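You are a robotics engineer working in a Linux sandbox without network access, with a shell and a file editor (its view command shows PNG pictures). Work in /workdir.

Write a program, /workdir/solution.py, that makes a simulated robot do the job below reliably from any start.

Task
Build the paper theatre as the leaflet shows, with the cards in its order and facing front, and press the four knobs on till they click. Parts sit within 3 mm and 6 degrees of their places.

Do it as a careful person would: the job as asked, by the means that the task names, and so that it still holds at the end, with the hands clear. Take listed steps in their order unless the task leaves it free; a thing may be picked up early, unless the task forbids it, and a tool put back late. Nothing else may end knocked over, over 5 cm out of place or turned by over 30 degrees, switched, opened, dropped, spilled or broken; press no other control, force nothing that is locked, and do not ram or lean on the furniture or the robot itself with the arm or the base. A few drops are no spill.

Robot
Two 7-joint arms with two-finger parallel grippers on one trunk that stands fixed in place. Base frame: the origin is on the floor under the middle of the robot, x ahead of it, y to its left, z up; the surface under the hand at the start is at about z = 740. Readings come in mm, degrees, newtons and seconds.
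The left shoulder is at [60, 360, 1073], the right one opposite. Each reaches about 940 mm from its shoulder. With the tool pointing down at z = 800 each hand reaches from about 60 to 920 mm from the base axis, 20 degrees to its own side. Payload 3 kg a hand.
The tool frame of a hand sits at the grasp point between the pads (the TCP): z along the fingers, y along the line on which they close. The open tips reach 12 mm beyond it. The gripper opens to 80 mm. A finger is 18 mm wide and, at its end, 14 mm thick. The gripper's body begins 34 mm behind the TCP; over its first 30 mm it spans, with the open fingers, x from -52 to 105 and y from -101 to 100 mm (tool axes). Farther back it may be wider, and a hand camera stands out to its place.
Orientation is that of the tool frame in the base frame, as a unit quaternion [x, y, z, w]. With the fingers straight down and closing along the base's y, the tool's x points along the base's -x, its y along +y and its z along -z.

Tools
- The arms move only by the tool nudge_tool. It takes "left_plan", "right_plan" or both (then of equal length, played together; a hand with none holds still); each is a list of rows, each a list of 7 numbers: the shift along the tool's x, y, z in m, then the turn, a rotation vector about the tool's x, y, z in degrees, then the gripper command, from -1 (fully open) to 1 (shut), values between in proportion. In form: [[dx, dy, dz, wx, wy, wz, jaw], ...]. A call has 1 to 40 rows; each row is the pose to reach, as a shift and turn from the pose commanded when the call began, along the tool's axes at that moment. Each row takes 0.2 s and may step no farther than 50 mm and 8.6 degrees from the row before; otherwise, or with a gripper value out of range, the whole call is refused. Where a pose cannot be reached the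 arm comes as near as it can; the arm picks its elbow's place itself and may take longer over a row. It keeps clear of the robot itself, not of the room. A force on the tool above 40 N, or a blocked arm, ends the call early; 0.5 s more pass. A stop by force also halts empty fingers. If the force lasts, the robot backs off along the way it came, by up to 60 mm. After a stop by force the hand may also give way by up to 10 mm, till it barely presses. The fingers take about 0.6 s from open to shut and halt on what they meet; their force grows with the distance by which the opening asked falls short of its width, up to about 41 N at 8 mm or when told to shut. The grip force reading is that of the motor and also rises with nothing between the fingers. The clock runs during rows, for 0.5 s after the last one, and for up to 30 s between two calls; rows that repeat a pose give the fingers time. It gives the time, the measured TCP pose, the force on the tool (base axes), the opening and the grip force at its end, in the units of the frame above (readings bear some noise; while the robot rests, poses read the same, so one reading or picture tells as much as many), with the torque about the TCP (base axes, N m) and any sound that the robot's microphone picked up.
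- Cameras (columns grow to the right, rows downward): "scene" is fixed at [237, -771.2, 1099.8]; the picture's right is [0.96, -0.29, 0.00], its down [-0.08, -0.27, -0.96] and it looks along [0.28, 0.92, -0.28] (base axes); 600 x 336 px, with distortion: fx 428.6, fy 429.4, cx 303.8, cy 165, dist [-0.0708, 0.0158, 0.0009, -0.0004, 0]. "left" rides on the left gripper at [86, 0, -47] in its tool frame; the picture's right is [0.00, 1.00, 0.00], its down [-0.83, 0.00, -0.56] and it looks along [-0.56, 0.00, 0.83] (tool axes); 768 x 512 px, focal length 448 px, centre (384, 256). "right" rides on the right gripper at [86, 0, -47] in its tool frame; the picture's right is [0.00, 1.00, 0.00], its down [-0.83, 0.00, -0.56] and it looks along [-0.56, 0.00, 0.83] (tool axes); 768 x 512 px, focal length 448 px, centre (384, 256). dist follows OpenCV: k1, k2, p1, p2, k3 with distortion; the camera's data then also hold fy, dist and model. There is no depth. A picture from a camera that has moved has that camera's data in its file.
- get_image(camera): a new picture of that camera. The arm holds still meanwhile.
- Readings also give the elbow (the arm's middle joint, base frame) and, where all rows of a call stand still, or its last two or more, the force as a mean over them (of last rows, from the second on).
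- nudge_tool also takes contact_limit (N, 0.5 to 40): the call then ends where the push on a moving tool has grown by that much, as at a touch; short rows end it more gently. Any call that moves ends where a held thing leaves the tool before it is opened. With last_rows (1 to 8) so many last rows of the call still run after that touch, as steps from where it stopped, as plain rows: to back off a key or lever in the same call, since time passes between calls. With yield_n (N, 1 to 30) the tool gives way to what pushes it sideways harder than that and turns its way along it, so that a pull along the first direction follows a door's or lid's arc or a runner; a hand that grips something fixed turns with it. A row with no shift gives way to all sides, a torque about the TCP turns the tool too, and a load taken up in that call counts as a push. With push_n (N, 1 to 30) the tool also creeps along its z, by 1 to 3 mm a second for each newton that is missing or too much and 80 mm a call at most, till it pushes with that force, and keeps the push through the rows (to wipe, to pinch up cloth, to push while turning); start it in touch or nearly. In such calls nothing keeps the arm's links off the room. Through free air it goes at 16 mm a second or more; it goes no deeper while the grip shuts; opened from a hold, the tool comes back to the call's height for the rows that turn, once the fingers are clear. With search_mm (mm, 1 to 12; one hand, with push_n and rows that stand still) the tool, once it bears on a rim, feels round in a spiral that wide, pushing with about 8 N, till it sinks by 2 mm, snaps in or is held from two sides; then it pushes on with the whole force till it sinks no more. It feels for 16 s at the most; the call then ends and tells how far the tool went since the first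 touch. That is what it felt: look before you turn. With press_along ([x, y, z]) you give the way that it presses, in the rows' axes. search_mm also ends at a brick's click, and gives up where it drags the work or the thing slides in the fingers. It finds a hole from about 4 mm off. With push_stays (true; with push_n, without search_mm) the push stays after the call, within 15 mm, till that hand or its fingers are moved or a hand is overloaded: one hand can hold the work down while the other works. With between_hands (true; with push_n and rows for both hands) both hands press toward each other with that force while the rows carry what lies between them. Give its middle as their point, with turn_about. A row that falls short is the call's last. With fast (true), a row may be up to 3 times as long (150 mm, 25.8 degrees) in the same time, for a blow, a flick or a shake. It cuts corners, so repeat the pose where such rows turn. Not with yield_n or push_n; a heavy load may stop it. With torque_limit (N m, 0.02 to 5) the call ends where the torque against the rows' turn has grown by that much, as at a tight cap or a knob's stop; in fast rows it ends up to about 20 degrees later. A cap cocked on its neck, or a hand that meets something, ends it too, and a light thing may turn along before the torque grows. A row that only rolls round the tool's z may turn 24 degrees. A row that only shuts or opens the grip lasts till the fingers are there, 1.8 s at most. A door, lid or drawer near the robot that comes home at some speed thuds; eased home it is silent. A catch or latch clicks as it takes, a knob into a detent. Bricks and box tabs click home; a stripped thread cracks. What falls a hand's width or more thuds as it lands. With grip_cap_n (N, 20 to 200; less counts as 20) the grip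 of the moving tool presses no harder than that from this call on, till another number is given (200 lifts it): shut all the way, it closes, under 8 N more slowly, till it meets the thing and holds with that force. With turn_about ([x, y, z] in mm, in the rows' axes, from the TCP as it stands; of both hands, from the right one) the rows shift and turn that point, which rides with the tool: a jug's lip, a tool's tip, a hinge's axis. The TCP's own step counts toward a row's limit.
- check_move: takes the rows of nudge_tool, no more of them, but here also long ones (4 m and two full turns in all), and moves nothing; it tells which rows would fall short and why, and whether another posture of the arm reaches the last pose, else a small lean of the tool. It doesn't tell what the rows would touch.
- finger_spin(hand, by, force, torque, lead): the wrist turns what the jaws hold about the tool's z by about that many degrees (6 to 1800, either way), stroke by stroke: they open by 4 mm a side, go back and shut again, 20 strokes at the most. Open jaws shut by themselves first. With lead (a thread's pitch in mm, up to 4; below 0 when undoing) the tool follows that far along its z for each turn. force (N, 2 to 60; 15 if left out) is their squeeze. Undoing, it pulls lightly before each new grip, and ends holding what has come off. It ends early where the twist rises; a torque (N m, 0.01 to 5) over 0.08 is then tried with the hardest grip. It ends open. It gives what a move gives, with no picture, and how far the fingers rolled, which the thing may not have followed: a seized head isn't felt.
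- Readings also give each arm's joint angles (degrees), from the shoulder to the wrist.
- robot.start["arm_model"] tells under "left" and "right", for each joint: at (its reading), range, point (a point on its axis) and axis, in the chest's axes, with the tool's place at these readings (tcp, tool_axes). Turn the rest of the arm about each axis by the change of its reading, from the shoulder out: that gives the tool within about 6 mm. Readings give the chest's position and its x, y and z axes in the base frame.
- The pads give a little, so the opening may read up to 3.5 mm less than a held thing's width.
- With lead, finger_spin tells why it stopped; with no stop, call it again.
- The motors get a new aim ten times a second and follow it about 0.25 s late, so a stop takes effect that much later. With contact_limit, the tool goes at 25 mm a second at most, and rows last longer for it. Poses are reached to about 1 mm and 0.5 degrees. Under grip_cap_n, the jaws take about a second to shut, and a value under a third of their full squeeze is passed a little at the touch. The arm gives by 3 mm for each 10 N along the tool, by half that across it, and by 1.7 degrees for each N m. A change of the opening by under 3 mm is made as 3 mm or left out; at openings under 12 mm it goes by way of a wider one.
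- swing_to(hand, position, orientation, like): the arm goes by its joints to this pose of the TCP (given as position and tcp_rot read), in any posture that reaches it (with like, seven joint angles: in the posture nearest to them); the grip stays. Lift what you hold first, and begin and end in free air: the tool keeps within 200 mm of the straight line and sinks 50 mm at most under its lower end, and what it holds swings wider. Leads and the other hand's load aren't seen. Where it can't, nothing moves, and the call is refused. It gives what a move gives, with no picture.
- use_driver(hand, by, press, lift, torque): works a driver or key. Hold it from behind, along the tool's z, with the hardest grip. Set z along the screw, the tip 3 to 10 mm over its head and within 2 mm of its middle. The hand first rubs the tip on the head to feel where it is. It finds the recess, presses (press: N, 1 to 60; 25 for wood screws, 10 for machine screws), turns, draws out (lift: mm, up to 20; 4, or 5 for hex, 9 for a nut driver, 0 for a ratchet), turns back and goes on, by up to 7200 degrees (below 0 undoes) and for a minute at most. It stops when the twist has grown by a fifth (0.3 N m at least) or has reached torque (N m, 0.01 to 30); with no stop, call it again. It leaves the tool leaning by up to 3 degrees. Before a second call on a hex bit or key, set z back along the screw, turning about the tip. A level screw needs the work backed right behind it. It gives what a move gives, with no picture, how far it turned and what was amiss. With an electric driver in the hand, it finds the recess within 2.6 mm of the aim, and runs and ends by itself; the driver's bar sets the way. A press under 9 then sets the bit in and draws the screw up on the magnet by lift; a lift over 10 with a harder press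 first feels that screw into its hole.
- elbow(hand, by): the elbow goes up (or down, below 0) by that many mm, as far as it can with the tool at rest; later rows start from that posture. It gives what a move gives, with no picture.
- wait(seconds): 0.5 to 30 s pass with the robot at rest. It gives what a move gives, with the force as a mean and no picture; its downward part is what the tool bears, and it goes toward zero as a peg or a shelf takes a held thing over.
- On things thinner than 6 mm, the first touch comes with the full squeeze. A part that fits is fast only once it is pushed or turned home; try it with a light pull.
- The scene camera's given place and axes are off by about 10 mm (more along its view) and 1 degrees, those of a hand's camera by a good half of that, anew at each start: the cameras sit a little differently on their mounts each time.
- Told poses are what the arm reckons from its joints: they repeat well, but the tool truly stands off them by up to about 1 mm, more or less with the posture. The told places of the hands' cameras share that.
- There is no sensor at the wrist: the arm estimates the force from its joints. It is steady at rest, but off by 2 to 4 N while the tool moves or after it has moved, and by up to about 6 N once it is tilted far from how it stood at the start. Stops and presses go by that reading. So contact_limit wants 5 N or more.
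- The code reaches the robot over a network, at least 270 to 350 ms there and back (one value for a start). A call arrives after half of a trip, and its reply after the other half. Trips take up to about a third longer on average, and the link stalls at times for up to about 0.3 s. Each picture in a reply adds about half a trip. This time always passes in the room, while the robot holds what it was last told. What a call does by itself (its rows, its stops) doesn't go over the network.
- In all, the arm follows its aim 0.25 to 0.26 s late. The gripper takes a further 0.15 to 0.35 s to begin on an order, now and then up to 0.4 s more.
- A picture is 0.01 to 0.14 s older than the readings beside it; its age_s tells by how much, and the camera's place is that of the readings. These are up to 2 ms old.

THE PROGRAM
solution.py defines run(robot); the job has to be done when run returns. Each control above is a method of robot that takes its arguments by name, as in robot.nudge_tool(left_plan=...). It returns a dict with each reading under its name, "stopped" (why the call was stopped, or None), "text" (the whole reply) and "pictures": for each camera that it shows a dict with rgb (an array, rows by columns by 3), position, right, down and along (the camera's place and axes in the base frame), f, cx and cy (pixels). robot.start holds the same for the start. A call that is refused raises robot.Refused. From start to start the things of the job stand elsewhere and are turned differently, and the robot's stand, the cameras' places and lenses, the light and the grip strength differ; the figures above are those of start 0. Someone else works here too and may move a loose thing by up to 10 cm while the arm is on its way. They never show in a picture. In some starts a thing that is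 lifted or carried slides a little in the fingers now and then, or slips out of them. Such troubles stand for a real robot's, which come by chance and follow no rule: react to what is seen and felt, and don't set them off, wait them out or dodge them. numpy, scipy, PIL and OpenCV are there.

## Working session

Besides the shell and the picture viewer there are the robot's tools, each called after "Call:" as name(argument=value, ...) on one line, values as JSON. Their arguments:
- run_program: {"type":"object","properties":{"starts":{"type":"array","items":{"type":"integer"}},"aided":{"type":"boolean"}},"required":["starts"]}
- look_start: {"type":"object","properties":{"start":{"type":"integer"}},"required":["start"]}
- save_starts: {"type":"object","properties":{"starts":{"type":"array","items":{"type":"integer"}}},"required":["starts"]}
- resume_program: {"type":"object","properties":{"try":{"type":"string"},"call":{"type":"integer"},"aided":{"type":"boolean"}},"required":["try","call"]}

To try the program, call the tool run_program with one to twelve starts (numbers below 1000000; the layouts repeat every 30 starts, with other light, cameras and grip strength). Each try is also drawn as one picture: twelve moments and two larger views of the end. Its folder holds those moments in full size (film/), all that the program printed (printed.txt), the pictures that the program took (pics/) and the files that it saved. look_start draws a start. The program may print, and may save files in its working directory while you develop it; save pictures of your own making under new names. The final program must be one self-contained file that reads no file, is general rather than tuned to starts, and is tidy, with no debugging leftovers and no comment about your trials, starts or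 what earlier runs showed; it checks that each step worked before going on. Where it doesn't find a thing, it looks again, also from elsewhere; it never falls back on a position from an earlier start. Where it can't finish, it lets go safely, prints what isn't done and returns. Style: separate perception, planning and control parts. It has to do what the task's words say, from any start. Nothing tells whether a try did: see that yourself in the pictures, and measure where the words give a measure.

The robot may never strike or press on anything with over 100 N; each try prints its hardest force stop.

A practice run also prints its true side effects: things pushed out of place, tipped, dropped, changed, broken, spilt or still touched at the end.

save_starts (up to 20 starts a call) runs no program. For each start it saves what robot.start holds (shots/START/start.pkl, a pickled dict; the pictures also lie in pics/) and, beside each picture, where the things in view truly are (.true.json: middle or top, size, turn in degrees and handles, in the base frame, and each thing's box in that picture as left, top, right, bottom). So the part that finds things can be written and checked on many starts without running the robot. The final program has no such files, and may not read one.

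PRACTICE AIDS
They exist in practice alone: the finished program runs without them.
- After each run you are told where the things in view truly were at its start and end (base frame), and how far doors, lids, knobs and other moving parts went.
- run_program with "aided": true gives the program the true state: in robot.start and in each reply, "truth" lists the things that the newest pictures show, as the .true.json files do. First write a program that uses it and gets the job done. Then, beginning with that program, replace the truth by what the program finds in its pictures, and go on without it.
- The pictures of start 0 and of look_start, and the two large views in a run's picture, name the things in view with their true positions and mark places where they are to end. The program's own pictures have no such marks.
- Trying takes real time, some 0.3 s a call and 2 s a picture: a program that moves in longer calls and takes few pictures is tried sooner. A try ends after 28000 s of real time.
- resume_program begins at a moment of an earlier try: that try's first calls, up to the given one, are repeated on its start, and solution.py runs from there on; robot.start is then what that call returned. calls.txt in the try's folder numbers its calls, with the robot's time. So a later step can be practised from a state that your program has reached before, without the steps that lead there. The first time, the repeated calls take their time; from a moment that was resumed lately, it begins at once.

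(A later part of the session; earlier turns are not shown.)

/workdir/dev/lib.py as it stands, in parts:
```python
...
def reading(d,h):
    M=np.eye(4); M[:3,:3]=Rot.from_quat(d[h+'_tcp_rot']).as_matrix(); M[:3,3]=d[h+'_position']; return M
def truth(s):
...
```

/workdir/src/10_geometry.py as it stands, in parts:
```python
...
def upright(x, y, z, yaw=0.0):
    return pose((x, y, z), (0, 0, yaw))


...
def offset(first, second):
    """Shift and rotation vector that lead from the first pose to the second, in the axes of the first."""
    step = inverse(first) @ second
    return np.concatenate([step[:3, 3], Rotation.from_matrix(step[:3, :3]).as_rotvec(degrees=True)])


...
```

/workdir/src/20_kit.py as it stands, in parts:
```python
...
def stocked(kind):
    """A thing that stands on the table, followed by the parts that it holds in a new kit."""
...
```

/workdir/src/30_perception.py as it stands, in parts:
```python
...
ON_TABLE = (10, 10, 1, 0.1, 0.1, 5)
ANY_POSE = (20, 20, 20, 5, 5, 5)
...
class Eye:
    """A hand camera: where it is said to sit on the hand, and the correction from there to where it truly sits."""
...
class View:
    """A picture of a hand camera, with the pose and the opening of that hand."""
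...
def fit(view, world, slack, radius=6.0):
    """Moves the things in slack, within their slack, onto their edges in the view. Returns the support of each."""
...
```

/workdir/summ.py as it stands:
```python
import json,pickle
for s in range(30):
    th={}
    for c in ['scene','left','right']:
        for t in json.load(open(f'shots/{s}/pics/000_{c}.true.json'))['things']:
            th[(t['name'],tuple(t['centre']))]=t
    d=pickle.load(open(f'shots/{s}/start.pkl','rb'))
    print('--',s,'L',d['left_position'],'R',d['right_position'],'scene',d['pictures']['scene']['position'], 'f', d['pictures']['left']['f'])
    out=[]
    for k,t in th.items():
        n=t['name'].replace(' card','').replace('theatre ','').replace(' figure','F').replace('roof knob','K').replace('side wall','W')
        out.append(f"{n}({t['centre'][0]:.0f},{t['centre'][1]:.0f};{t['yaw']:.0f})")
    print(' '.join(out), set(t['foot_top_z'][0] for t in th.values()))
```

```bash
cd /workdir && cat dev/t7.py dev/mont.py && ls runs runs/009_start2 runs/009_start2/pics && python3 summ.py | head -80
```

```text
from lib import *
np.set_printoptions(precision=1,suppress=True,linewidth=200)
for s in [2,6,11,23,24,25,26,28,3,17]:
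    d=pickle.load(open(f'../shots/{s}/start.pkl','rb')); tr=truth(s)
    views=[View(d['pictures'][h],Eye(),reading(d,h),80) for h in('left','right')]
    out=[];t0=time.time()
    for kind in tr:
        fam=stocked(kind)
        v=views[0 if kind in('card rack',) else 1]
        c=sweep([v],top_features(fam),(620,-20),(330,450),np.arange(-180,180 if kind=='stage' else 0,3),4)
        o=offset(tr[kind],c[0][1])
        out.append(f"{kind[:5]} {c[0][0]:.2f}/{c[1][0]:.2f} {o[[0,1,5]].round(0)}")
    print(s,round(time.time()-t0),' | '.join(out),[round(v.grain,1) for v in views])
import sys,cv2,numpy as np
# usage: mont.py out cols scale rot files...
out,cols,scale,rot=sys.argv[1],int(sys.argv[2]),float(sys.argv[3]),int(sys.argv[4])
ims=[]
for f in sys.argv[5:]:
    im=cv2.imread(f)
    if rot: im=cv2.rotate(im,cv2.ROTATE_180)
    im=cv2.resize(im,None,fx=scale,fy=scale,interpolation=cv2.INTER_CUBIC if scale>1 else cv2.INTER_AREA)
    cv2.putText(im,'/'.join(f.split('/')[-3:]).replace('pics/',''),(3,12),0,0.4,(0,0,255),1)
    ims.append(im)
h=max(i.shape[0] for i in ims);w=max(i.shape[1] for i in ims)
rows=(len(ims)+cols-1)//cols
M=np.zeros((rows*h,cols*w,3),np.uint8)
for k,i in enumerate(ims): M[k//cols*h:k//cols*h+i.shape[0],k%cols*w:k%cols*w+i.shape[1]]=i
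cv2.imwrite(out,M)
runs:
002_start1
004_start0
005_start0
006_start0
007_start0
008_start0
009_start13
009_start17
009_start2
009_start21
009_start23
009_start3
009_start36
009_start4
009_start48
009_start50

runs/009_start2:
calls.txt
film
film.png
pics
printed.txt
rec.pkl
solution.py

runs/009_start2/pics:
000_left.json
000_left.png
000_right.json
000_right.png
000_scene.json
000_scene.png
003_left.json
003_left.png
006_left.json
006_left.png
009_left.json
009_left.png
011_left.json
011_left.png
014_left.json
014_left.png
018_right.json
018_right.png
020_right.json
020_right.png
023_right.json
023_right.png
025_right.json
025_right.png
028_right.json
028_right.png
030_right.json
030_right.png
034_right.json
034_right.png
-- 0 L [546.0, 329.3, 1076.5] R [516.3, -168.2, 1083.6] scene [ 237.  -771.2 1099.8] f 447.6
stage(593,35;140) W(638,-155;-91) W(636,-225;89) sky(699,252;-93) cloud(493,262;-93) mountain(617,256;-93) hill(450,265;-93) lake(576,258;-93) meadow(657,254;-93) curtain(535,260;-93) roof(469,-206;-75) treeF(383,8;-104) houseF(411,114;-104) boatF(397,61;-104) K(348,-110;-96) K(343,-155;-96) {745.0, 746.0, 740.0, 750.0}
-- 1 L [493.2, 334.3, 1084.3] R [649.3, -178.1, 1036.1] scene [ 335.1  996.4 1632.6] f 447.6
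stage(684,77;157) W(767,-116;-55) W(807,-173;125) sky(825,327;-88) cloud(619,320;-88) mountain(743,324;-88) hill(577,318;-88) lake(703,323;-88) meadow(783,325;-88) curtain(661,321;-88) roof(604,-163;-87) treeF(504,78;-101) houseF(524,186;-101) boatF(514,132;-101) K(498,-101;-92) K(497,-146;-92) {745.0, 746.0, 740.0, 750.0}
-- 2 L [540.0, 271.3, 1022.1] R [516.3, -227.9, 1036.5] scene [ 556.6 -698.  1430.3] f 447.6
stage(796,-21;-85) W(837,-215;-99) W(825,-284;81) sky(872,247;-81) cloud(668,215;-81) mountain(791,234;-81) hill(627,208;-81) lake(751,228;-81) meadow(831,241;-81) curtain(710,221;-81) roof(659,-233;-89) treeF(552,-30;-109) houseF(588,74;-109) boatF(570,22;-109) K(560,-138;-98) K(553,-183;-98) {745.0, 746.0, 740.0, 750.0}
-- 3 L [525.7, 263.0, 1047.1] R [604.1, -135.8, 1012.3] scene [  50.2 -992.  1362.5] f 447.6
stage(667,25;99) W(796,-194;-107) W(777,-261;73) sky(748,248;-92) cloud(542,255;-92) mountain(666,251;-92) hill(500,256;-92) lake(625,252;-92) meadow(706,250;-92) curtain(584,254;-92) roof(620,-205;-87) treeF(528,-48;-75) houseF(499,58;-75) boatF(514,5;-75) K(503,-166;-95) K(499,-210;-95) {745.0, 746.0, 740.0, 750.0}
-- 4 L [561.1, 109.0, 988.1] R [468.5, -295.4, 1048.1] scene [ 394.5 -963.3 1119. ] f 447.6
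stage(600,-116;-89) W(678,-353;-105) W(660,-421;75) sky(678,121;-81) cloud(474,89;-81) mountain(596,108;-81) hill(432,82;-81) lake(557,102;-81) meadow(636,115;-81) curtain(515,95;-81) roof(499,-333;-89) treeF(457,-151;-74) houseF(427,-45;-74) boatF(442,-98;-74) K(395,-263;-86) K(398,-308;-86) {745.0, 746.0, 740.0, 750.0}
-- 5 L [539.4, 259.2, 1032.9] R [680.3, -127.2, 1034.9] scene [ 285.9 -720.3 1339.1] f 447.6
stage(584,44;68) W(655,-203;-88) W(657,-273;92) sky(721,256;-94) cloud(515,268;-94) mountain(639,261;-94) hill(473,271;-94) lake(599,263;-94) meadow(679,258;-94) curtain(557,266;-94) roof(504,-224;-90) treeF(413,-48;-91) houseF(415,62;-91) boatF(414,7;-91) K(383,-170;-83) K(388,-214;-83) {745.0, 746.0, 740.0, 750.0}
-- 6 L [456.0, 271.3, 988.1] R [608.4, -164.1, 1011.2] scene [ 540.9  152.4 1776.9] f 447.6
stage(737,36;-72) W(822,-172;-59) W(859,-232;121) sky(868,295;-81) cloud(664,261;-81) mountain(787,281;-81) hill(623,254;-81) lake(747,275;-81) meadow(827,288;-81) curtain(706,268;-81) roof(648,-195;-91) treeF(550,46;-84) houseF(538,156;-84) boatF(544,101;-84) K(537,-116;-85) K(541,-161;-85) {745.0, 746.0, 740.0, 750.0}
-- 7 L [442.0, 307.4, 1075.8] R [606.9, -127.6, 1044.2] scene [ 215.1 -665.4 1213.1] f 447.6
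stage(686,111;155) W(732,-150;-86) W(737,-220;94) sky(699,326;-92) cloud(493,333;-92) mountain(617,328;-92) hill(451,334;-92) lake(577,330;-92) meadow(657,327;-92) curtain(535,331;-92) roof(559,-182;-93) treeF(484,16;-93) houseF(489,126;-93) boatF(486,71;-93) K(440,-66;-87) K(443,-111;-87) {745.0, 746.0, 740.0, 750.0}
-- 8 L [569.1, 174.6, 1092.0] R [552.7, -276.4, 1007.5] scene [ 405.2  600.1 1436.5] f 447.6
stage(620,-73;-12) W(750,-299;-100) W(738,-367;80) sky(755,172;-89) cloud(548,169;-89) mountain(672,171;-89) hill(506,168;-89) lake(632,170;-89) meadow(713,171;-89) curtain(590,169;-89) roof(577,-289;-85) treeF(457,-92;-98) houseF(473,17;-98) boatF(465,-38;-98) K(441,-255;-79) K(449,-299;-79) {745.0, 746.0, 740.0, 750.0}
-- 9 L [574.1, 246.8, 1078.9] R [547.9, -190.2, 1077.4] scene [ 355.6 -738.2 1335.9] f 447.6
stage(618,5;-89) W(712,-257;-94) W(707,-326;86) sky(733,242;-89) cloud(527,238;-89) mountain(651,240;-89) hill(485,237;-89) lake(611,239;-89) meadow(691,241;-89) curtain(569,238;-89) roof(558,-263;-95) treeF(474,3;-85) houseF(465,113;-85) boatF(470,58;-85) K(436,-163;-86) K(439,-208;-86) {745.0, 746.0, 740.0, 750.0}
-- 10 L [444.9, 285.3, 995.6] R [479.1, -75.6, 1000.0] scene [  40.8 -572.9 1317.9] f 447.6
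stage(557,38;-14) W(632,-152;-69) W(657,-217;111) sky(649,280;-85) cloud(443,262;-85) mountain(567,273;-85) hill(401,258;-85) lake(526,269;-85) meadow(607,276;-85) curtain(485,266;-85) roof(473,-188;-85) treeF(345,21;-108) houseF(380,125;-108) boatF(363,73;-108) K(360,-98;-98) K(354,-143;-98) {745.0, 746.0, 740.0, 750.0}
-- 11 L [577.0, 140.6, 994.5] R [468.4, -230.8, 992.4] scene [ 248.5 -848.  1275.6] f 447.6
stage(625,-96;62) W(740,-273;-87) W(744,-342;93) sky(732,114;-98) cloud(527,141;-98) mountain(650,125;-98) hill(486,147;-98) lake(610,131;-98) meadow(690,120;-98) curtain(569,136;-98) roof(580,-375;-100) treeF(458,-127;-95) houseF(467,-18;-95) boatF(463,-72;-95) K(460,-294;-89) K(460,-339;-89) {745.0, 746.0, 740.0, 750.0}
-- 12 L [500.8, 246.9, 1053.2] R [622.8, -118.0, 994.1] scene [-3.0000e-01 -1.0731e+03  1.1660e+03] f 447.6
stage(603,34;-123) W(660,-150;-90) W(659,-219;90) sky(682,258;-97) cloud(477,283;-97) mountain(600,268;-97) hill(435,288;-97) lake(560,273;-97) meadow(640,263;-97) curtain(519,278;-97) roof(502,-241;-102) treeF(421,-31;-60) houseF(366,64;-60) boatF(393,17;-60) K(367,-154;-90) K(367,-199;-90) {745.0, 746.0, 740.0, 750.0}
-- 13 L [626.4, 207.1, 1031.3] R [535.1, -301.0, 1070.5] scene [ 375.9 -877.4 1332.8] f 447.6
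stage(601,-106;92) W(700,-296;-87) W(704,-365;93) sky(664,130;-88) cloud(458,123;-88) mountain(582,127;-88) hill(416,121;-88) lake(542,126;-88) meadow(622,129;-88) curtain(500,124;-88) roof(534,-394;-98) treeF(440,-171;-66) houseF(396,-71;-66) boatF(418,-121;-66) K(381,-243;-86) K(384,-288;-86) {745.0, 746.0, 740.0, 750.0}
-- 14 L [508.7, 316.1, 1003.0] R [487.8, -165.6, 1012.5] scene [ 400.2 -661.2 1452.9] f 447.6
stage(622,44;-92) W(752,-164;-80) W(764,-233;100) sky(785,273;-87) cloud(578,264;-87) mountain(702,270;-87) hill(536,262;-87) lake(662,268;-87) meadow(743,271;-87) curtain(620,266;-87) roof(577,-223;-90) treeF(451,1;-104) houseF(477,108;-104) boatF(464,54;-104) K(469,-103;-89) K(470,-148;-89) {745.0, 746.0, 740.0, 750.0}
-- 15 L [595.8, 296.8, 1035.1] R [592.2, -285.6, 1012.5] scene [  328.1 -1146.6  1215.7] f 447.6
stage(671,-8;107) W(794,-222;-77) W(809,-290;103) sky(836,200;-97) cloud(631,225;-97) mountain(754,210;-97) hill(589,230;-97) lake(714,215;-97) meadow(794,205;-97) curtain(673,220;-97) roof(618,-261;-93) treeF(502,-95;-104) K(493,-188;-92) K(491,-233;-92) K(490,-278;-92) K(489,-323;-92) {745.0, 746.0, 740.0, 750.0}
-- 16 L [435.9, 306.3, 1020.7] R [586.0, -123.1, 1029.6] scene [ 157.4 -654.6 1333.8] f 447.6
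stage(619,16;-98) W(656,-179;-84) W(664,-249;96) sky(664,226;-93) cloud(458,237;-93) mountain(582,230;-93) hill(416,240;-93) lake(542,233;-93) meadow(622,228;-93) curtain(500,235;-93) roof(513,-202;-91) treeF(412,-38;-79) houseF(390,70;-79) boatF(401,16;-79) K(399,-120;-84) K(404,-165;-84) {745.0, 746.0, 740.0, 750.0}
-- 17 L [472.5, 242.0, 998.2] R [620.2, -200.0, 1024.6] scene [ 508.2  149.9 1767.6] f 447.6
stage(793,-6;14) W(823,-189;-97) W(814,-258;83) sky(828,247;-85) cloud(623,229;-85) mountain(746,240;-85) hill(581,226;-85) lake(706,236;-85) meadow(787,243;-85) curtain(665,233;-85) roof(664,-217;-94) treeF(548,-49;-86) houseF(539,61;-86) boatF(544,6;-86) K(556,-192;-92) K(554,-237;-92) {745.0, 746.0, 740.0, 750.0}
-- 18 L [542.9, 399.9, 1038.3] R [680.1, -135.6, 1067.2] scene [ 138.5 -572.9 1368.7] f 447.6
stage(694,37;-148) W(729,-181;-64) W(759,-243;116) sky(728,279;-84) cloud(523,259;-84) mountain(646,271;-84) hill(481,255;-84) lake(606,267;-84) meadow(686,275;-84) curtain(564,263;-84) roof(561,-196;81) treeF(522,27;-56) houseF(461,119;-56) boatF(492,73;-56) K(438,-86;-89) K(439,-131;-89) {745.0, 746.0, 740.0, 750.0}
-- 19 L [646.9, 251.8, 1026.5] R [613.7, -321.2, 1030.6] scene [  144.  -1161.4  1104.7] f 447.6
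stage(736,-54;-110) W(765,-265;-58) W(803,-324;122) sky(749,153;-91) cloud(542,157;-91) mountain(666,155;-91) hill(500,158;-91) lake(626,156;-91) meadow(707,154;-91) curtain(584,157;-91) roof(614,-318;-91) treeF(514,-95;-112) K(478,-229;-90) K(478,-274;-90) K(479,-319;-90) K(479,-364;-90) {745.0, 746.0, 740.0, 750.0}
-- 20 L [538.3, 139.5, 1009.9] R [534.7, -367.3, 1044.9] scene [ 255.3  519.7 1407.6] f 447.6
stage(702,-102;155) W(763,-345;-65) W(792,-408;115) sky(796,137;-84) cloud(591,117;-84) mountain(714,129;-84) hill(548,112;-84) lake(674,125;-84) meadow(754,133;-84) curtain(632,121;-84) roof(598,-385;-89) treeF(525,-180;-93) houseF(530,-70;-93) boatF(528,-125;-93) K(485,-276;-83) K(490,-321;-83) {745.0, 746.0, 740.0, 750.0}
-- 21 L [475.1, 229.0, 1033.5] R [521.7, -199.4, 988.4] scene [ 247.2 -732.2 1480.8] f 447.6
stage(523,-60;104) W(622,-301;-98) W(613,-370;82) sky(607,178;-83) cloud(402,151;-83) mountain(525,167;-83) hill(360,146;-83) lake(485,162;-83) meadow(565,172;-83) curtain(444,156;-83) roof(458,-305;-90) treeF(364,-138;-98) houseF(380,-29;-98) boatF(372,-84;-98) K(357,-214;-88) K(359,-259;-88) {745.0, 746.0, 740.0, 750.0}
-- 22 L [574.7, 333.8, 1031.9] R [514.2, -160.7, 1032.8] scene [ 239.6 -789.7 1170. ] f 447.6
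stage(635,-18;-12) W(656,-207;-86) W(661,-277;94) sky(663,219;-97) cloud(458,243;-97) mountain(581,229;-97) hill(415,248;-97) lake(541,233;-97) meadow(621,224;-97) curtain(499,238;-97) roof(511,-258;-89) treeF(462,-92;-91) houseF(464,18;-91) boatF(463,-37;-91) K(379,-100;-88) K(381,-145;-88) {745.0, 746.0, 740.0, 750.0}
-- 23 L [424.5, 352.6, 989.0] R [503.0, -100.3, 1039.1] scene [ 262.8 -694.2 1161.3] f 447.6
stage(713,99;93) W(765,-95;-93) W(761,-165;87) sky(692,341;-85) cloud(487,321;-85) mountain(610,333;-85) hill(444,318;-85) lake(570,329;-85) meadow(650,337;-85) curtain(528,325;-85) roof(600,-160;-78) treeF(499,73;-100) houseF(518,181;-100) boatF(509,127;-100) K(463,0;-91) K(462,-45;-91) {745.0, 746.0, 740.0, 750.0}
-- 24 L [639.6, 146.7, 1088.9] R [432.0, -281.0, 990.8] scene [  261.2 -1280.   1142.3] f 447.6
stage(642,-99;-104) W(754,-315;-91) W(753,-385;89) sky(718,134;-88) cloud(512,127;-88) mountain(636,131;-88) hill(469,125;-88) lake(595,130;-88) meadow(676,133;-88) curtain(554,128;-88) roof(569,-320;-89) treeF(479,-119;-76) houseF(453,-12;-76) boatF(466,-65;-76) K(454,-312;-90) K(454,-357;-90) {745.0, 746.0, 740.0, 750.0}
-- 25 L [534.9, 245.5, 1081.7] R [482.9, -173.5, 1046.8] scene [ 407.9 -669.1 1526.9] f 447.6
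stage(692,-53;-96) W(754,-240;-83) W(763,-309;97) sky(811,170;-94) cloud(605,184;-94) mountain(729,176;-94) hill(563,187;-94) lake(689,178;-94) meadow(769,173;-94) curtain(647,181;-94) roof(600,-290;-89) treeF(488,-96;-88) houseF(484,14;-88) boatF(486,-41;-88) K(498,-215;-95) K(494,-260;-95) {745.0, 746.0, 740.0, 750.0}
-- 26 L [518.6, 383.0, 1006.7] R [405.8, -61.1, 1066.2] scene [ 316.6 -702.4 1338.8] f 447.6
stage(680,39;29) W(733,-167;-94) W(728,-237;86) sky(721,279;-93) cloud(515,290;-93) mountain(638,283;-93) hill(472,292;-93) lake(598,285;-93) meadow(679,281;-93) curtain(556,288;-93) roof(576,-241;-82) treeF(446,21;-88) houseF(442,131;-88) boatF(444,76;-88) K(453,-122;-94) K(449,-167;-94) {745.0, 746.0, 740.0, 750.0}
-- 27 L [419.6, 303.9, 1029.9] R [578.8, -146.7, 1031.9] scene [ 149.8 -679.5 1220.6] f 447.6
stage(642,68;-145) W(741,-198;-93) W(737,-268;87) sky(695,297;-86) cloud(489,283;-86) mountain(612,291;-86) hill(447,280;-86) lake(572,288;-86) meadow(653,294;-86) curtain(531,286;-86) roof(591,-191;-88) treeF(483,-9;-79) houseF(462,99;-79) boatF(472,45;-79) K(454,-136;-89) K(455,-181;-89) {745.0, 746.0, 740.0, 750.0}
-- 28 L [616.6, 200.9, 1075.0] R [578.3, -323.1, 1083.4] scene [  82.3 -675.3 1173.9] f 447.6
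stage(722,-83;-103) W(829,-262;-76) W(846,-330;104) sky(831,183;-79) cloud(629,142;-79) mountain(750,167;-79) hill(587,134;-79) lake(711,159;-79) meadow(790,175;-79) curtain(670,151;-79) roof(667,-320;-100) treeF(570,-140;-78) houseF(548,-32;-78) boatF(559,-86;-78) K(559,-211;-93) K(557,-256;-93) {745.0, 746.0, 740.0, 750.0}
-- 29 L [599.4, 345.4, 1010.4] R [645.0, -155.6, 1063.3] scene [ -45.8 -996.8 1157.5] f 447.6
stage(694,31;-63) W(705,-182;-87) W(709,-252;93) sky(696,247;-93) cloud(490,256;-93) mountain(614,250;-93) hill(448,258;-93) lake(573,252;-93) meadow(654,249;-93) curtain(532,254;-93) roof(557,-202;-90) treeF(484,6;-72) houseF(451,111;-72) boatF(467,59;-72) K(436,-128;-88) K(437,-173;-88) {745.0, 746.0, 740.0, 750.0}
```

View /workdir/start0/pics/000_scene.png

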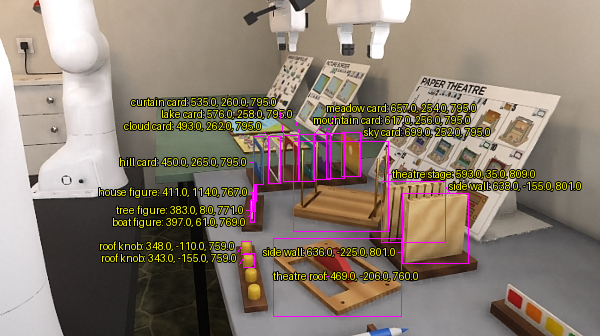

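```bash
cd /workdir && python3 dev/mont.py /tmp/m.png 3 0.6 1 runs/009_start2/pics/0[0-9][1-9]_*.png runs/009_start2/pics/0[1-3]0_*.png; python3 dev/mont.py /tmp/m2.png 3 0.6 1 $(for s in 3 4 13 17 21 23 36 48 50; do ls runs/009_start$s/pics/*.png | tail -1; done)
```

```text
(no output)
```

View /tmp/m.png

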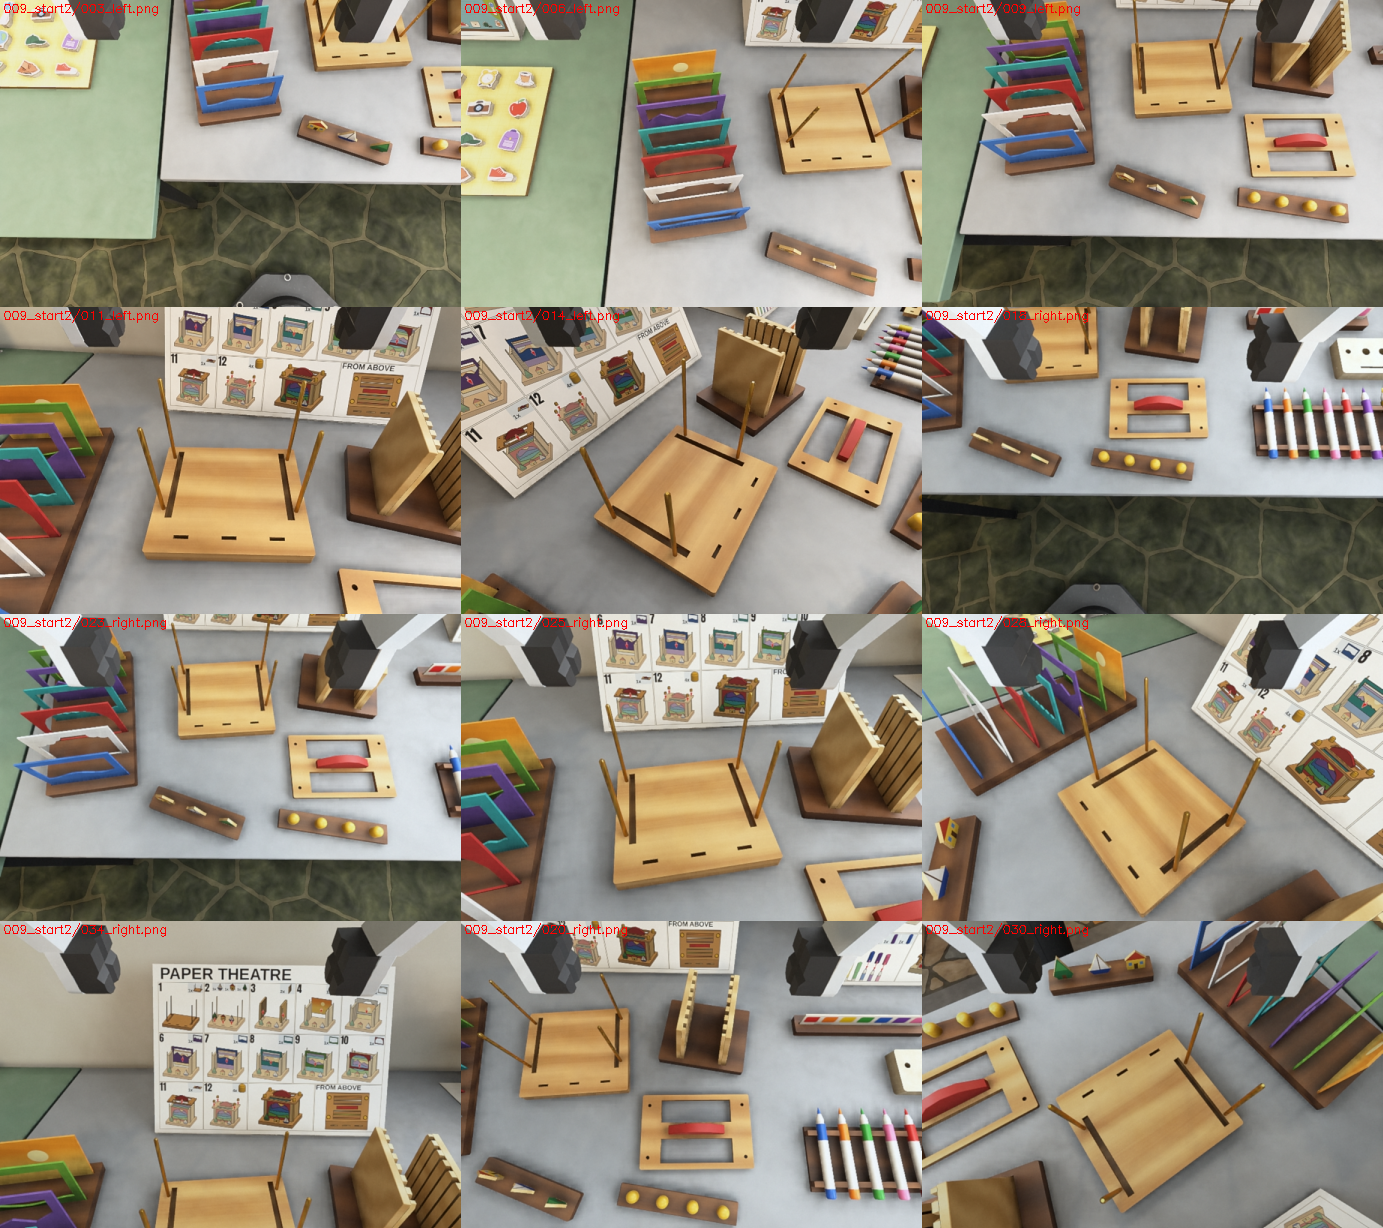

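View /tmp/m2.png

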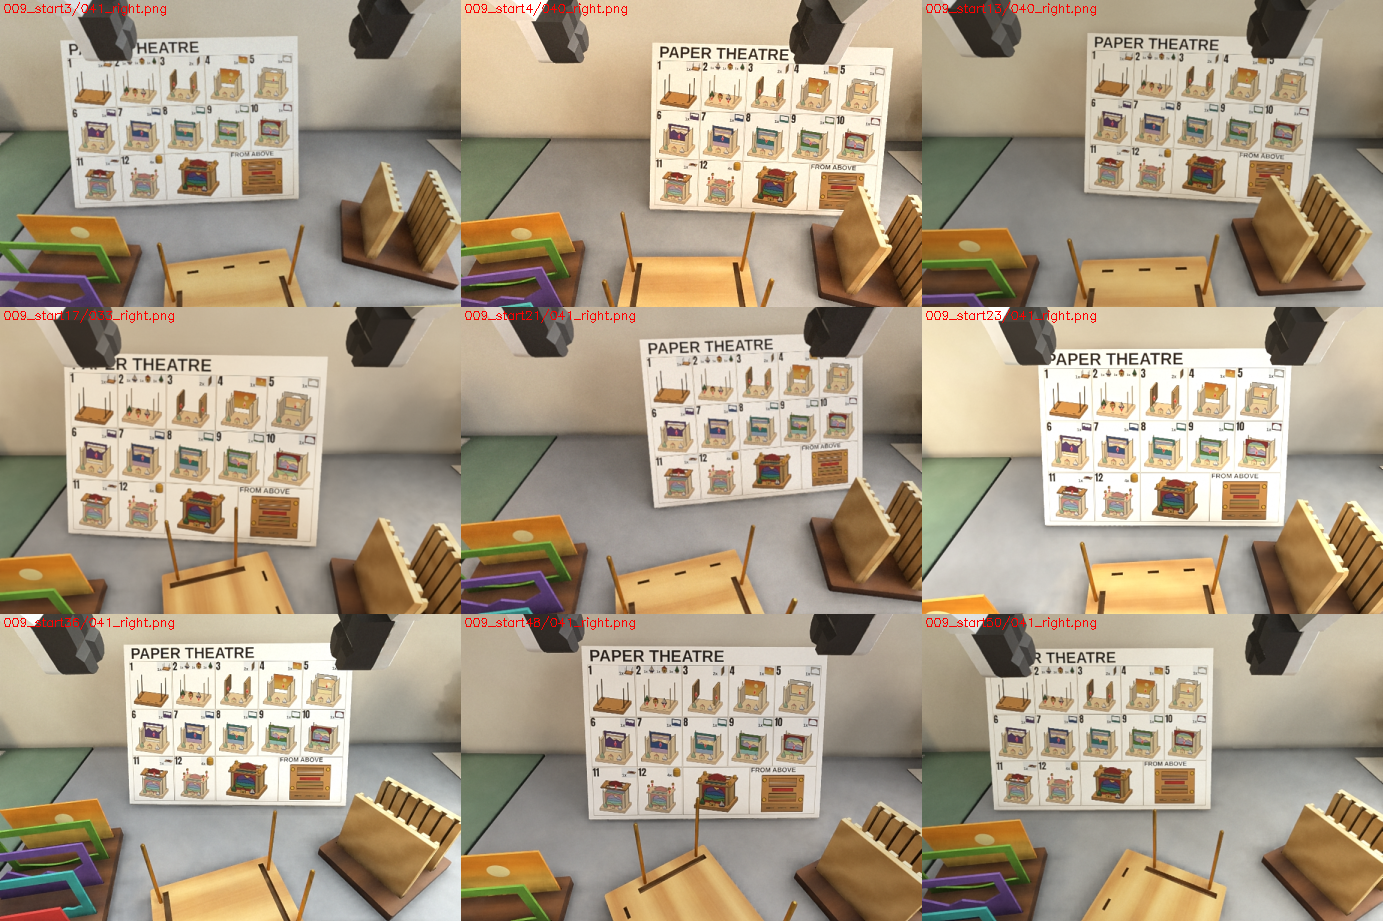

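```bash
cd /workdir && cat >> dev/lib.py <<'EOF'
np.set_printoptions(precision=2,suppress=True,linewidth=200)
def load(run):
    f=open(glob.glob(f'/workdir/runs/{run}')[0]+'/rec.pkl','rb'); out=[]
    while True:
        try: n,kw,r=pickle.load(f)
        except Exception: break
        out.append((n,kw,r))
    return out
def decode(p):
    return {**p,'rgb':cv2.imdecode(p['rgb'],1)}
def views_of(run):
    rec=load(run); eyes={'left':Eye(),'right':Eye()}; last=rec[0][2]; out=[]
    for i,(n,kw,r) in enumerate(rec):
        if 'left_position' in r: last=r
        if n=='get_image':
            h=kw['camera']; v=View(decode(r['pictures'][h]),eyes[h],reading(last,h),last[h+'_width']); v.side=h; v.n=i; v.truth=r.get('truth'); out.append(v)
    return out
def montage(ims,cols,out='/tmp/m.png',sc=1):
    ims=[cv2.resize(i,None,fx=sc,fy=sc,interpolation=cv2.INTER_AREA) for i in ims]
    h=max(i.shape[0] for i in ims);w=max(i.shape[1] for i in ims); rows=(len(ims)+cols-1)//cols
    M=np.zeros((rows*h,cols*w,3),np.uint8)
    for k,i in enumerate(ims): M[k//cols*h:k//cols*h+i.shape[0],k%cols*w:k%cols*w+i.shape[1]]=i
    cv2.imwrite(out,M)
EOF
cat > dev/t8.py <<'EOF'
from lib import *
for s in [2,3,4,13,17,21,23,36,48,50]:
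    V=views_of(f'009_start{s}'); tr=truth(s)
    print('--',s)
    for v in V:
        t=[t for t in v.truth if t['name']=='theatre stage']
        if not t: continue
        T=upright(*t[0]['centre'][:2],740,t[0]['yaw'])
        st=stocked('stage')[0]; st.local=T.copy(); t0=time.time()
        a=fit(v,[st],{st:ON_TABLE},12)[st]; b=fit(v,[st],{st:ANY_POSE},5)[st]
        print(v.n,v.side,round(a,2),round(b,2),offset(T,st.pose),t[0]['centre'],round(time.time()-t0,2))
EOF
cd dev && python3 t8.py
```

```text
-- 2
3 left 0.93 0.93 [ 4.45  5.58  1.44  0.06 -0.   -1.22] [796.0, -21.0, 809.0] 0.02
5 left 0.98 0.98 [ 2.09  6.52  1.14  0.16  0.01 -1.24] [796.0, -21.0, 809.0] 0.02
7 left 0.97 0.97 [ 4.33  8.62  1.69  0.11  0.05 -1.2 ] [796.0, -21.0, 809.0] 0.02
9 left 0.5 0.52 [ 0.12  1.95  4.59  0.11 -1.   -1.07] [796.0, -21.0, 809.0] 0.03
11 left 0.99 0.99 [ 6.85  5.43  3.78  0.25  0.17 -1.17] [796.0, -21.0, 809.0] 0.03
14 right 0.91 0.91 [ 0.07 -0.59 -5.58 -0.24  0.18 -1.02] [796.0, -21.0, 809.0] 0.02
16 right 0.98 0.98 [-2.28  0.58 -5.04 -0.2   0.19 -1.04] [796.0, -21.0, 809.0] 0.02
18 right 0.98 0.98 [-1.69 -2.12 -6.12 -0.2   0.24 -1.07] [796.0, -21.0, 809.0] 0.02
20 right 0.97 0.98 [-3.69  1.66 -5.78 -0.16  0.47 -0.94] [796.0, -21.0, 809.0] 0.03
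22 right 0.97 0.97 [-1.34 -2.12 -5.8  -0.39 -0.01 -0.94] [796.0, -21.0, 809.0] 0.03
24 right 0.99 0.99 [ 5.26  1.85 -5.61  0.26 -0.32 -1.08] [796.0, -21.0, 809.0] 0.03
26 right 0.98 0.98 [-5.3   1.95 -5.18 -0.14  0.5  -0.87] [796.0, -21.0, 809.0] 0.02
-- 3
3 left 0.31 0.68 [ 5.38 -9.35 19.66 -0.74  0.19  0.93] [667.0, 25.0, 809.0] 0.02
5 left 0.5 0.6 [ 1.09 -7.97 16.23 -0.47  1.22  0.64] [667.0, 25.0, 809.0] 0.02
7 left 0.98 0.98 [ 4.49 -9.92 19.46 -0.36  0.23  0.56] [667.0, 25.0, 809.0] 0.02
9 left 0.39 0.41 [-0.45  0.43  3.78 -0.22  0.47  0.64] [667.0, 25.0, 809.0] 0.03
11 left 0.37 0.46 [-1.6  -3.18  3.54  1.6  -2.5   0.32] [667.0, 25.0, 809.0] 0.03
13 left 0.54 0.55 [-3.63 -1.15  0.16  0.33  0.28  0.53] [667.0, 25.0, 809.0] 0.03
15 left 0.4 0.98 [-4.98  7.69 18.83  0.5   0.05  0.58] [667.0, 25.0, 809.0] 0.03
18 right 0.93 0.92 [-8.75  2.44 -5.72  0.35  0.6  -0.32] [667.0, 25.0, 809.0] 0.02
20 right 0.99 0.99 [-8.89  2.03 -4.7   0.36  0.71 -0.4 ] [667.0, 25.0, 809.0] 0.02
22 right 0.96 0.97 [-8.44  2.71 -2.33  0.37  0.66 -0.39] [667.0, 25.0, 809.0] 0.02
24 right 0.98 0.99 [-6.54  2.52 -1.7   0.41  0.49 -0.7 ] [667.0, 25.0, 809.0] 0.03
26 right 0.96 0.96 [-4.54 -5.35 -1.58 -0.36  0.55 -0.65] [667.0, 25.0, 809.0] 0.03
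28 right 0.95 0.96 [ 1.29 -7.72 -1.3  -0.75  0.18 -0.64] [667.0, 25.0, 809.0] 0.03
30 right 0.98 0.99 [ 7.03 -5.51 -1.52 -0.69 -0.48 -0.42] [667.0, 25.0, 809.0] 0.03
32 right 0.95 0.96 [-7.1   2.24 -1.15  0.31  0.44 -0.76] [667.0, 25.0, 809.0] 0.02
-- 4
3 left 0.98 0.98 [ 3.95 -3.56 -1.09  0.28 -0.1  -0.62] [600.0, -116.0, 809.0] 0.02
5 left 0.98 0.97 [ 3.55 -3.04 -1.92  0.38 -0.05 -0.64] [600.0, -116.0, 809.0] 0.02
7 left 0.99 0.99 [ 3.88 -2.83 -1.54  0.25 -0.09 -0.63] [600.0, -116.0, 809.0] 0.02
9 left 0.99 0.99 [ 3.75 -2.12 -3.07  0.21  0.02 -0.58] [600.0, -116.0, 809.0] 0.03
11 left 0.99 0.99 [ 1.89 -2.14 -3.23  0.15 -0.26 -0.61] [600.0, -116.0, 809.0] 0.03
13 left 0.99 0.99 [ 0.74 -0.61 -2.79 -0.08 -0.35 -0.59] [600.0, -116.0, 809.0] 0.04
15 left 0.98 0.98 [ 0.42  1.13 -2.19 -0.27 -0.23 -0.56] [600.0, -116.0, 809.0] 0.03
18 right 0.97 0.98 [-2.18 -2.23 -6.19 -0.82  0.32 -0.5 ] [600.0, -116.0, 809.0] 0.03
20 right 0.98 0.98 [-2.81 -0.95 -3.88 -0.65  0.4  -0.44] [600.0, -116.0, 809.0] 0.03
22 right 0.99 0.99 [-2.99 -1.39 -7.25 -0.62  0.53 -0.48] [600.0, -116.0, 809.0] 0.03
24 right 0.98 0.98 [-1.78  2.21 -5.67 -0.66  0.54 -0.32] [600.0, -116.0, 809.0] 0.03
26 right 0.97 0.96 [-2.04 -1.02 -5.85 -0.7  -0.26 -0.35] [600.0, -116.0, 809.0] 0.03
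28 right 0.95 0.95 [ 0.64 -3.01 -5.98 -0.18 -0.76 -0.4 ] [600.0, -116.0, 809.0] 0.03
30 right 0.99 0.99 [ 3.32 -1.17 -6.26  0.46 -0.64 -0.51] [600.0, -116.0, 809.0] 0.03
32 right 0.98 0.98 [-2.75  1.69 -4.01 -0.7   0.48 -0.25] [600.0, -116.0, 809.0] 0.02
-- 13
3 left 0.98 0.98 [-6.13 -5.71 -1.06  0.04  0.18  0.41] [601.0, -106.0, 809.0] 0.02
5 left 0.98 0.98 [-7.06 -6.4  -0.64  0.04  0.09  0.46] [601.0, -106.0, 809.0] 0.02
7 left 0.98 0.99 [-7.09 -5.38 -1.49  0.03 -0.02  0.44] [601.0, -106.0, 809.0] 0.02
9 left 0.98 0.98 [-6.86 -6.11 -0.38  0.09  0.13  0.33] [601.0, -106.0, 809.0] 0.03
11 left 0.98 0.98 [-7.    2.92 -0.82  0.28 -0.01  0.34] [601.0, -106.0, 809.0] 0.03
13 left 0.98 0.98 [-1.37  7.17 -1.05  0.26 -0.14  0.4 ] [601.0, -106.0, 809.0] 0.03
15 left 0.98 0.98 [ 5.57  5.64 -2.01  0.18 -0.18  0.4 ] [601.0, -106.0, 809.0] 0.03
18 right 0.99 0.98 [ 8.76  2.19  4.88  0.2  -0.32  0.14] [601.0, -106.0, 809.0] 0.02
20 right 0.96 0.95 [ 9.25  2.15  4.97  0.14 -0.45  0.15] [601.0, -106.0, 809.0] 0.02
22 right 0.98 0.98 [ 9.16  2.51  3.71  0.16 -0.28  0.13] [601.0, -106.0, 809.0] 0.02
24 right 0.62 0.99 [ 8.98  3.26  2.23  0.17 -0.35  0.27] [601.0, -106.0, 809.0] 0.03
26 right 0.96 0.96 [ 1.51  8.14  2.86  0.38 -0.06  0.26] [601.0, -106.0, 809.0] 0.03
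28 right 0.96 0.96 [-5.37  5.34  3.13  0.23  0.18  0.2 ] [601.0, -106.0, 809.0] 0.03
30 right 0.99 0.99 [-7.76  0.22  4.18  0.02  0.29  0.13] [601.0, -106.0, 809.0] 0.03
32 right 0.98 0.98 [ 9.11  4.41  1.64  0.16 -0.3   0.3 ] [601.0, -106.0, 809.0] 0.02
-- 17
3 left 0.75 0.79 [-5.81  4.83 -5.27 -0.16  0.59  0.35] [793.0, -6.0, 809.0] 0.02
5 left 0.95 0.96 [-3.88  3.79 -5.33 -0.23  0.42  0.43] [793.0, -6.0, 809.0] 0.02
7 left 0.98 0.98 [-5.03  4.25 -6.59 -0.08  0.52  0.46] [793.0, -6.0, 809.0] 0.02
9 left 0.99 0.99 [-1.24  3.31 -6.02 -0.05  0.55  0.42] [793.0, -6.0, 809.0] 0.03
11 left 0.98 0.98 [ 1.64  3.13 -5.52  0.33  0.29  0.49] [793.0, -6.0, 809.0] 0.03
14 right 0.95 0.93 [-7.79 -0.79  1.54 -0.07  0.39  0.14] [793.0, -6.0, 809.0] 0.02
16 right 0.98 0.97 [-7.44 -0.07  2.36 -0.05  0.56  0.25] [793.0, -6.0, 809.0] 0.03
18 right 0.99 0.99 [-7.97 -0.07  1.83 -0.01  0.55  0.28] [793.0, -6.0, 809.0] 0.02
20 right 0.99 0.99 [-7.65  1.6   0.94  0.09  0.61  0.22] [793.0, -6.0, 809.0] 0.03
22 right 0.98 0.98 [-4.44 -5.    1.84 -0.45  0.33  0.16] [793.0, -6.0, 809.0] 0.03
24 right 0.99 0.98 [ 5.16 -1.8   3.93 -0.23 -0.5   0.25] [793.0, -6.0, 809.0] 0.03
26 right 0.98 0.98 [-9.27  1.41  1.13  0.04  0.79  0.2 ] [793.0, -6.0, 809.0] 0.02
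-- 21
3 left 0.98 0.98 [-1.33  8.11  3.79  0.58 -0.07  0.04] [523.0, -60.0, 809.0] 0.02
5 left 0.96 0.96 [-0.7   7.96  5.4   0.58 -0.19  0.  ] [523.0, -60.0, 809.0] 0.02
7 left 0.99 0.99 [-1.53  8.11  3.8   0.56 -0.12  0.05] [523.0, -60.0, 809.0] 0.02
9 left 0.99 0.99 [-2.07  7.43  0.27  0.53 -0.12  0.03] [523.0, -60.0, 809.0] 0.03
11 left 0.99 0.99 [ 4.86  4.1   0.67  0.21 -0.49  0.03] [523.0, -60.0, 809.0] 0.03
13 left 0.98 0.98 [ 5.91 -2.19  1.18 -0.21 -0.41  0.04] [523.0, -60.0, 809.0] 0.03
15 left 0.99 0.99 [ 1.92 -6.27  3.17 -0.43 -0.1   0.03] [523.0, -60.0, 809.0] 0.03
18 right 0.94 0.94 [ 1.18 -4.21  8.53 -0.74 -0.26  0.35] [523.0, -60.0, 809.0] 0.02
20 right 0.96 0.98 [ 0.12 -3.28  6.49 -0.76  0.01  0.4 ] [523.0, -60.0, 809.0] 0.02
22 right 0.98 0.98 [ 0.7  -4.66  5.92 -0.75 -0.24  0.4 ] [523.0, -60.0, 809.0] 0.02
24 right 0.98 0.98 [ 1.83  0.02  6.01 -0.66 -0.03  0.56] [523.0, -60.0, 809.0] 0.03
26 right 0.92 0.92 [ 0.37  2.08  6.26 -0.22 -0.76  0.52] [523.0, -60.0, 809.0] 0.03
28 right 0.95 0.95 [-1.36  2.58  6.4   0.49 -0.73  0.48] [523.0, -60.0, 809.0] 0.03
30 right 0.98 0.99 [-2.35  3.17  6.28  0.96 -0.19  0.37] [523.0, -60.0, 809.0] 0.03
32 right 0.97 0.98 [ 1.37 -0.55  5.12 -0.66 -0.04  0.64] [523.0, -60.0, 809.0] 0.02
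-- 23
3 left 0.98 0.98 [ 0.44  4.3  -3.28  0.12 -0.61 -0.32] [713.0, 99.0, 809.0] 0.02
5 left 0.98 0.98 [ 2.13  3.11 -2.38  0.11 -0.81 -0.26] [713.0, 99.0, 809.0] 0.03
7 left 0.98 0.98 [ 1.29  1.8  -0.78  0.05 -0.7  -0.24] [713.0, 99.0, 809.0] 0.03
9 left 0.99 0.99 [ 0.6   0.55 -1.22  0.16 -0.75  0.03] [713.0, 99.0, 809.0] 0.03
11 left 0.98 0.98 [ 0.32 -0.07 -1.44 -0.61 -0.66 -0.05] [713.0, 99.0, 809.0] 0.03
13 left 0.98 0.99 [ 0.3  -0.32 -1.41 -0.96 -0.11 -0.09] [713.0, 99.0, 809.0] 0.03
15 left 0.98 0.99 [-0.47 -1.3  -0.88 -0.66  0.43 -0.28] [713.0, 99.0, 809.0] 0.03
18 right 0.98 0.98 [-5.99  0.7  -3.53  0.05  0.24  0.16] [713.0, 99.0, 809.0] 0.02
20 right 0.98 0.98 [-5.94 -0.02 -3.1  -0.03  0.19  0.14] [713.0, 99.0, 809.0] 0.02
22 right 0.98 0.98 [-6.28 -0.16 -1.85  0.02  0.29  0.13] [713.0, 99.0, 809.0] 0.02
24 right 0.98 0.98 [-4.89 -0.6  -0.52 -0.05  0.21  0.13] [713.0, 99.0, 809.0] 0.03
26 right 0.97 0.97 [-1.23 -2.42 -1.34 -0.07  0.19  0.17] [713.0, 99.0, 809.0] 0.03
28 right 0.98 0.98 [ 1.28 -0.67 -1.44 -0.06  0.23  0.11] [713.0, 99.0, 809.0] 0.03
30 right 0.99 0.99 [ 2.67  1.42 -1.39 -0.05  0.17  0.1 ] [713.0, 99.0, 809.0] 0.03
32 right 0.97 0.98 [-5.25 -1.24  0.01 -0.13  0.2   0.1 ] [713.0, 99.0, 809.0] 0.02
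-- 36
3 left 0.97 0.97 [ 7.13  1.77 -5.03  0.32  0.21 -1.34] [737.0, 36.0, 809.0] 0.02
5 left 0.99 0.99 [ 4.07  2.98 -5.73  0.32  0.27 -1.33] [737.0, 36.0, 809.0] 0.02
7 left 0.98 0.98 [ 6.62  4.88 -3.77  0.27  0.32 -1.33] [737.0, 36.0, 809.0] 0.02
9 left 0.99 0.99 [ 5.07  6.86 -1.4   0.34  0.62 -1.13] [737.0, 36.0, 809.0] 0.03
11 left 0.99 0.99 [ 8.54 -0.19 -2.57  0.68  0.08 -1.19] [737.0, 36.0, 809.0] 0.03
13 left 0.99 0.99 [ 4.92 -5.8  -3.29  0.42 -0.38 -1.21] [737.0, 36.0, 809.0] 0.03
15 left 0.99 0.99 [-0.99 -6.33 -4.91 -0.01 -0.28 -1.31] [737.0, 36.0, 809.0] 0.03
18 right 0.77 0.79 [-4.5   0.95  6.49  0.48 -0.45  0.11] [737.0, 36.0, 809.0] 0.02
20 right 0.98 0.98 [-3.18  0.18  4.82  0.44 -0.53  0.06] [737.0, 36.0, 809.0] 0.02
22 right 0.98 0.99 [-3.68  1.57  7.09  0.41 -0.51  0.06] [737.0, 36.0, 809.0] 0.02
24 right 0.99 0.99 [-3.6  -0.85  4.82  0.33 -0.66 -0.26] [737.0, 36.0, 809.0] 0.03
26 right 0.96 0.97 [-1.13 -1.63  5.17  0.96 -0.07 -0.19] [737.0, 36.0, 809.0] 0.03
28 right 0.96 0.98 [ 0.85 -1.32  5.63  0.8   0.64 -0.17] [737.0, 36.0, 809.0] 0.03
30 right 0.97 0.99 [ 1.3  -0.47  5.68  0.17  0.91 -0.03] [737.0, 36.0, 809.0] 0.03
32 right 0.96 0.98 [-1.78 -0.9   3.81  0.41 -0.7  -0.43] [737.0, 36.0, 809.0] 0.02
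-- 48
3 left 0.95 0.95 [-1.08 -2.34 -8.42 -0.21  0.14 -0.08] [694.0, 36.0, 809.0] 0.02
5 left 0.98 0.99 [-1.58 -0.97 -8.42 -0.06  0.17 -0.07] [694.0, 36.0, 809.0] 0.02
7 left 0.99 0.99 [-1.14 -1.86 -7.98 -0.11  0.19 -0.06] [694.0, 36.0, 809.0] 0.02
9 left 0.99 0.99 [-3.72 -0.26 -6.51 -0.08  0.12 -0.01] [694.0, 36.0, 809.0] 0.03
11 left 0.98 0.99 [ 0.62  4.18 -6.61  0.15  0.06 -0.02] [694.0, 36.0, 809.0] 0.03
13 left 0.99 0.99 [ 4.75  3.49 -6.94  0.23 -0.12 -0.02] [694.0, 36.0, 809.0] 0.03
15 left 0.99 0.99 [ 5.1   0.47 -8.13  0.19 -0.28 -0.06] [694.0, 36.0, 809.0] 0.03
18 right 0.98 0.98 [-4.44  5.94  8.04  0.08  0.39 -0.75] [694.0, 36.0, 809.0] 0.02
20 right 0.98 0.98 [-4.57  4.12  7.04  0.06  0.41 -0.74] [694.0, 36.0, 809.0] 0.02
22 right 0.99 0.99 [-3.11  3.57  7.29 -0.    0.39 -0.7 ] [694.0, 36.0, 809.0] 0.02
24 right 0.98 0.98 [ 0.2  -0.02  7.49 -0.16  0.58 -0.57] [694.0, 36.0, 809.0] 0.03
26 right 0.99 0.99 [-1.23 -0.88  7.34 -0.42  0.19 -0.63] [694.0, 36.0, 809.0] 0.03
28 right 0.99 0.99 [-1.22 -2.99  7.35 -0.34 -0.15 -0.66] [694.0, 36.0, 809.0] 0.03
30 right 0.99 0.99 [ 1.56 -5.55  6.27 -0.17 -0.24 -0.7 ] [694.0, 36.0, 809.0] 0.03
32 right 0.98 0.98 [-0.25 -1.74  7.15 -0.26  0.58 -0.43] [694.0, 36.0, 809.0] 0.02
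-- 50
3 left 0.64 0.96 [-4.05 -2.9  12.59 -0.17  0.67  0.19] [702.0, -102.0, 809.0] 0.02
5 left 0.9 0.98 [-3.35 -2.45 11.47 -0.13  0.66  0.19] [702.0, -102.0, 809.0] 0.02
7 left 0.91 0.99 [-3.18 -2.19 11.84 -0.24  0.66  0.17] [702.0, -102.0, 809.0] 0.02
9 left 0.98 0.98 [ 1.52  0.37 10.45 -0.13  0.48  0.11] [702.0, -102.0, 809.0] 0.03
11 left 0.99 0.99 [ 1.89 -1.5  10.42  0.3   0.44  0.16] [702.0, -102.0, 809.0] 0.03
13 left 0.99 0.98 [ 1.22 -1.92 10.41  0.46  0.03  0.15] [702.0, -102.0, 809.0] 0.03
15 left 0.99 0.99 [ 2.36 -0.41 10.27  0.35 -0.37  0.15] [702.0, -102.0, 809.0] 0.03
18 right 0.98 0.98 [ 3.58 -7.61 -1.46 -0.11  0.08  0.67] [702.0, -102.0, 809.0] 0.02
20 right 0.98 0.98 [ 2.41 -6.78 -1.96 -0.14  0.16  0.67] [702.0, -102.0, 809.0] 0.02
22 right 0.98 0.98 [ 1.97 -7.85 -1.93 -0.11  0.14  0.67] [702.0, -102.0, 809.0] 0.02
24 right 0.99 0.99 [ 0.62 -6.22 -1.39  0.1   0.22  0.56] [702.0, -102.0, 809.0] 0.03
26 right 0.98 0.99 [ 4.74 -4.58 -1.48 -0.21  0.24  0.59] [702.0, -102.0, 809.0] 0.03
28 right 0.98 0.98 [ 5.69 -0.88 -1.95 -0.28  0.02  0.63] [702.0, -102.0, 809.0] 0.03
30 right 0.99 0.99 [ 3.17  1.99 -2.3  -0.16 -0.19  0.66] [702.0, -102.0, 809.0] 0.03
32 right 0.98 0.98 [-0.05 -5.34 -1.2   0.19  0.07  0.55] [702.0, -102.0, 809.0] 0.02
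```

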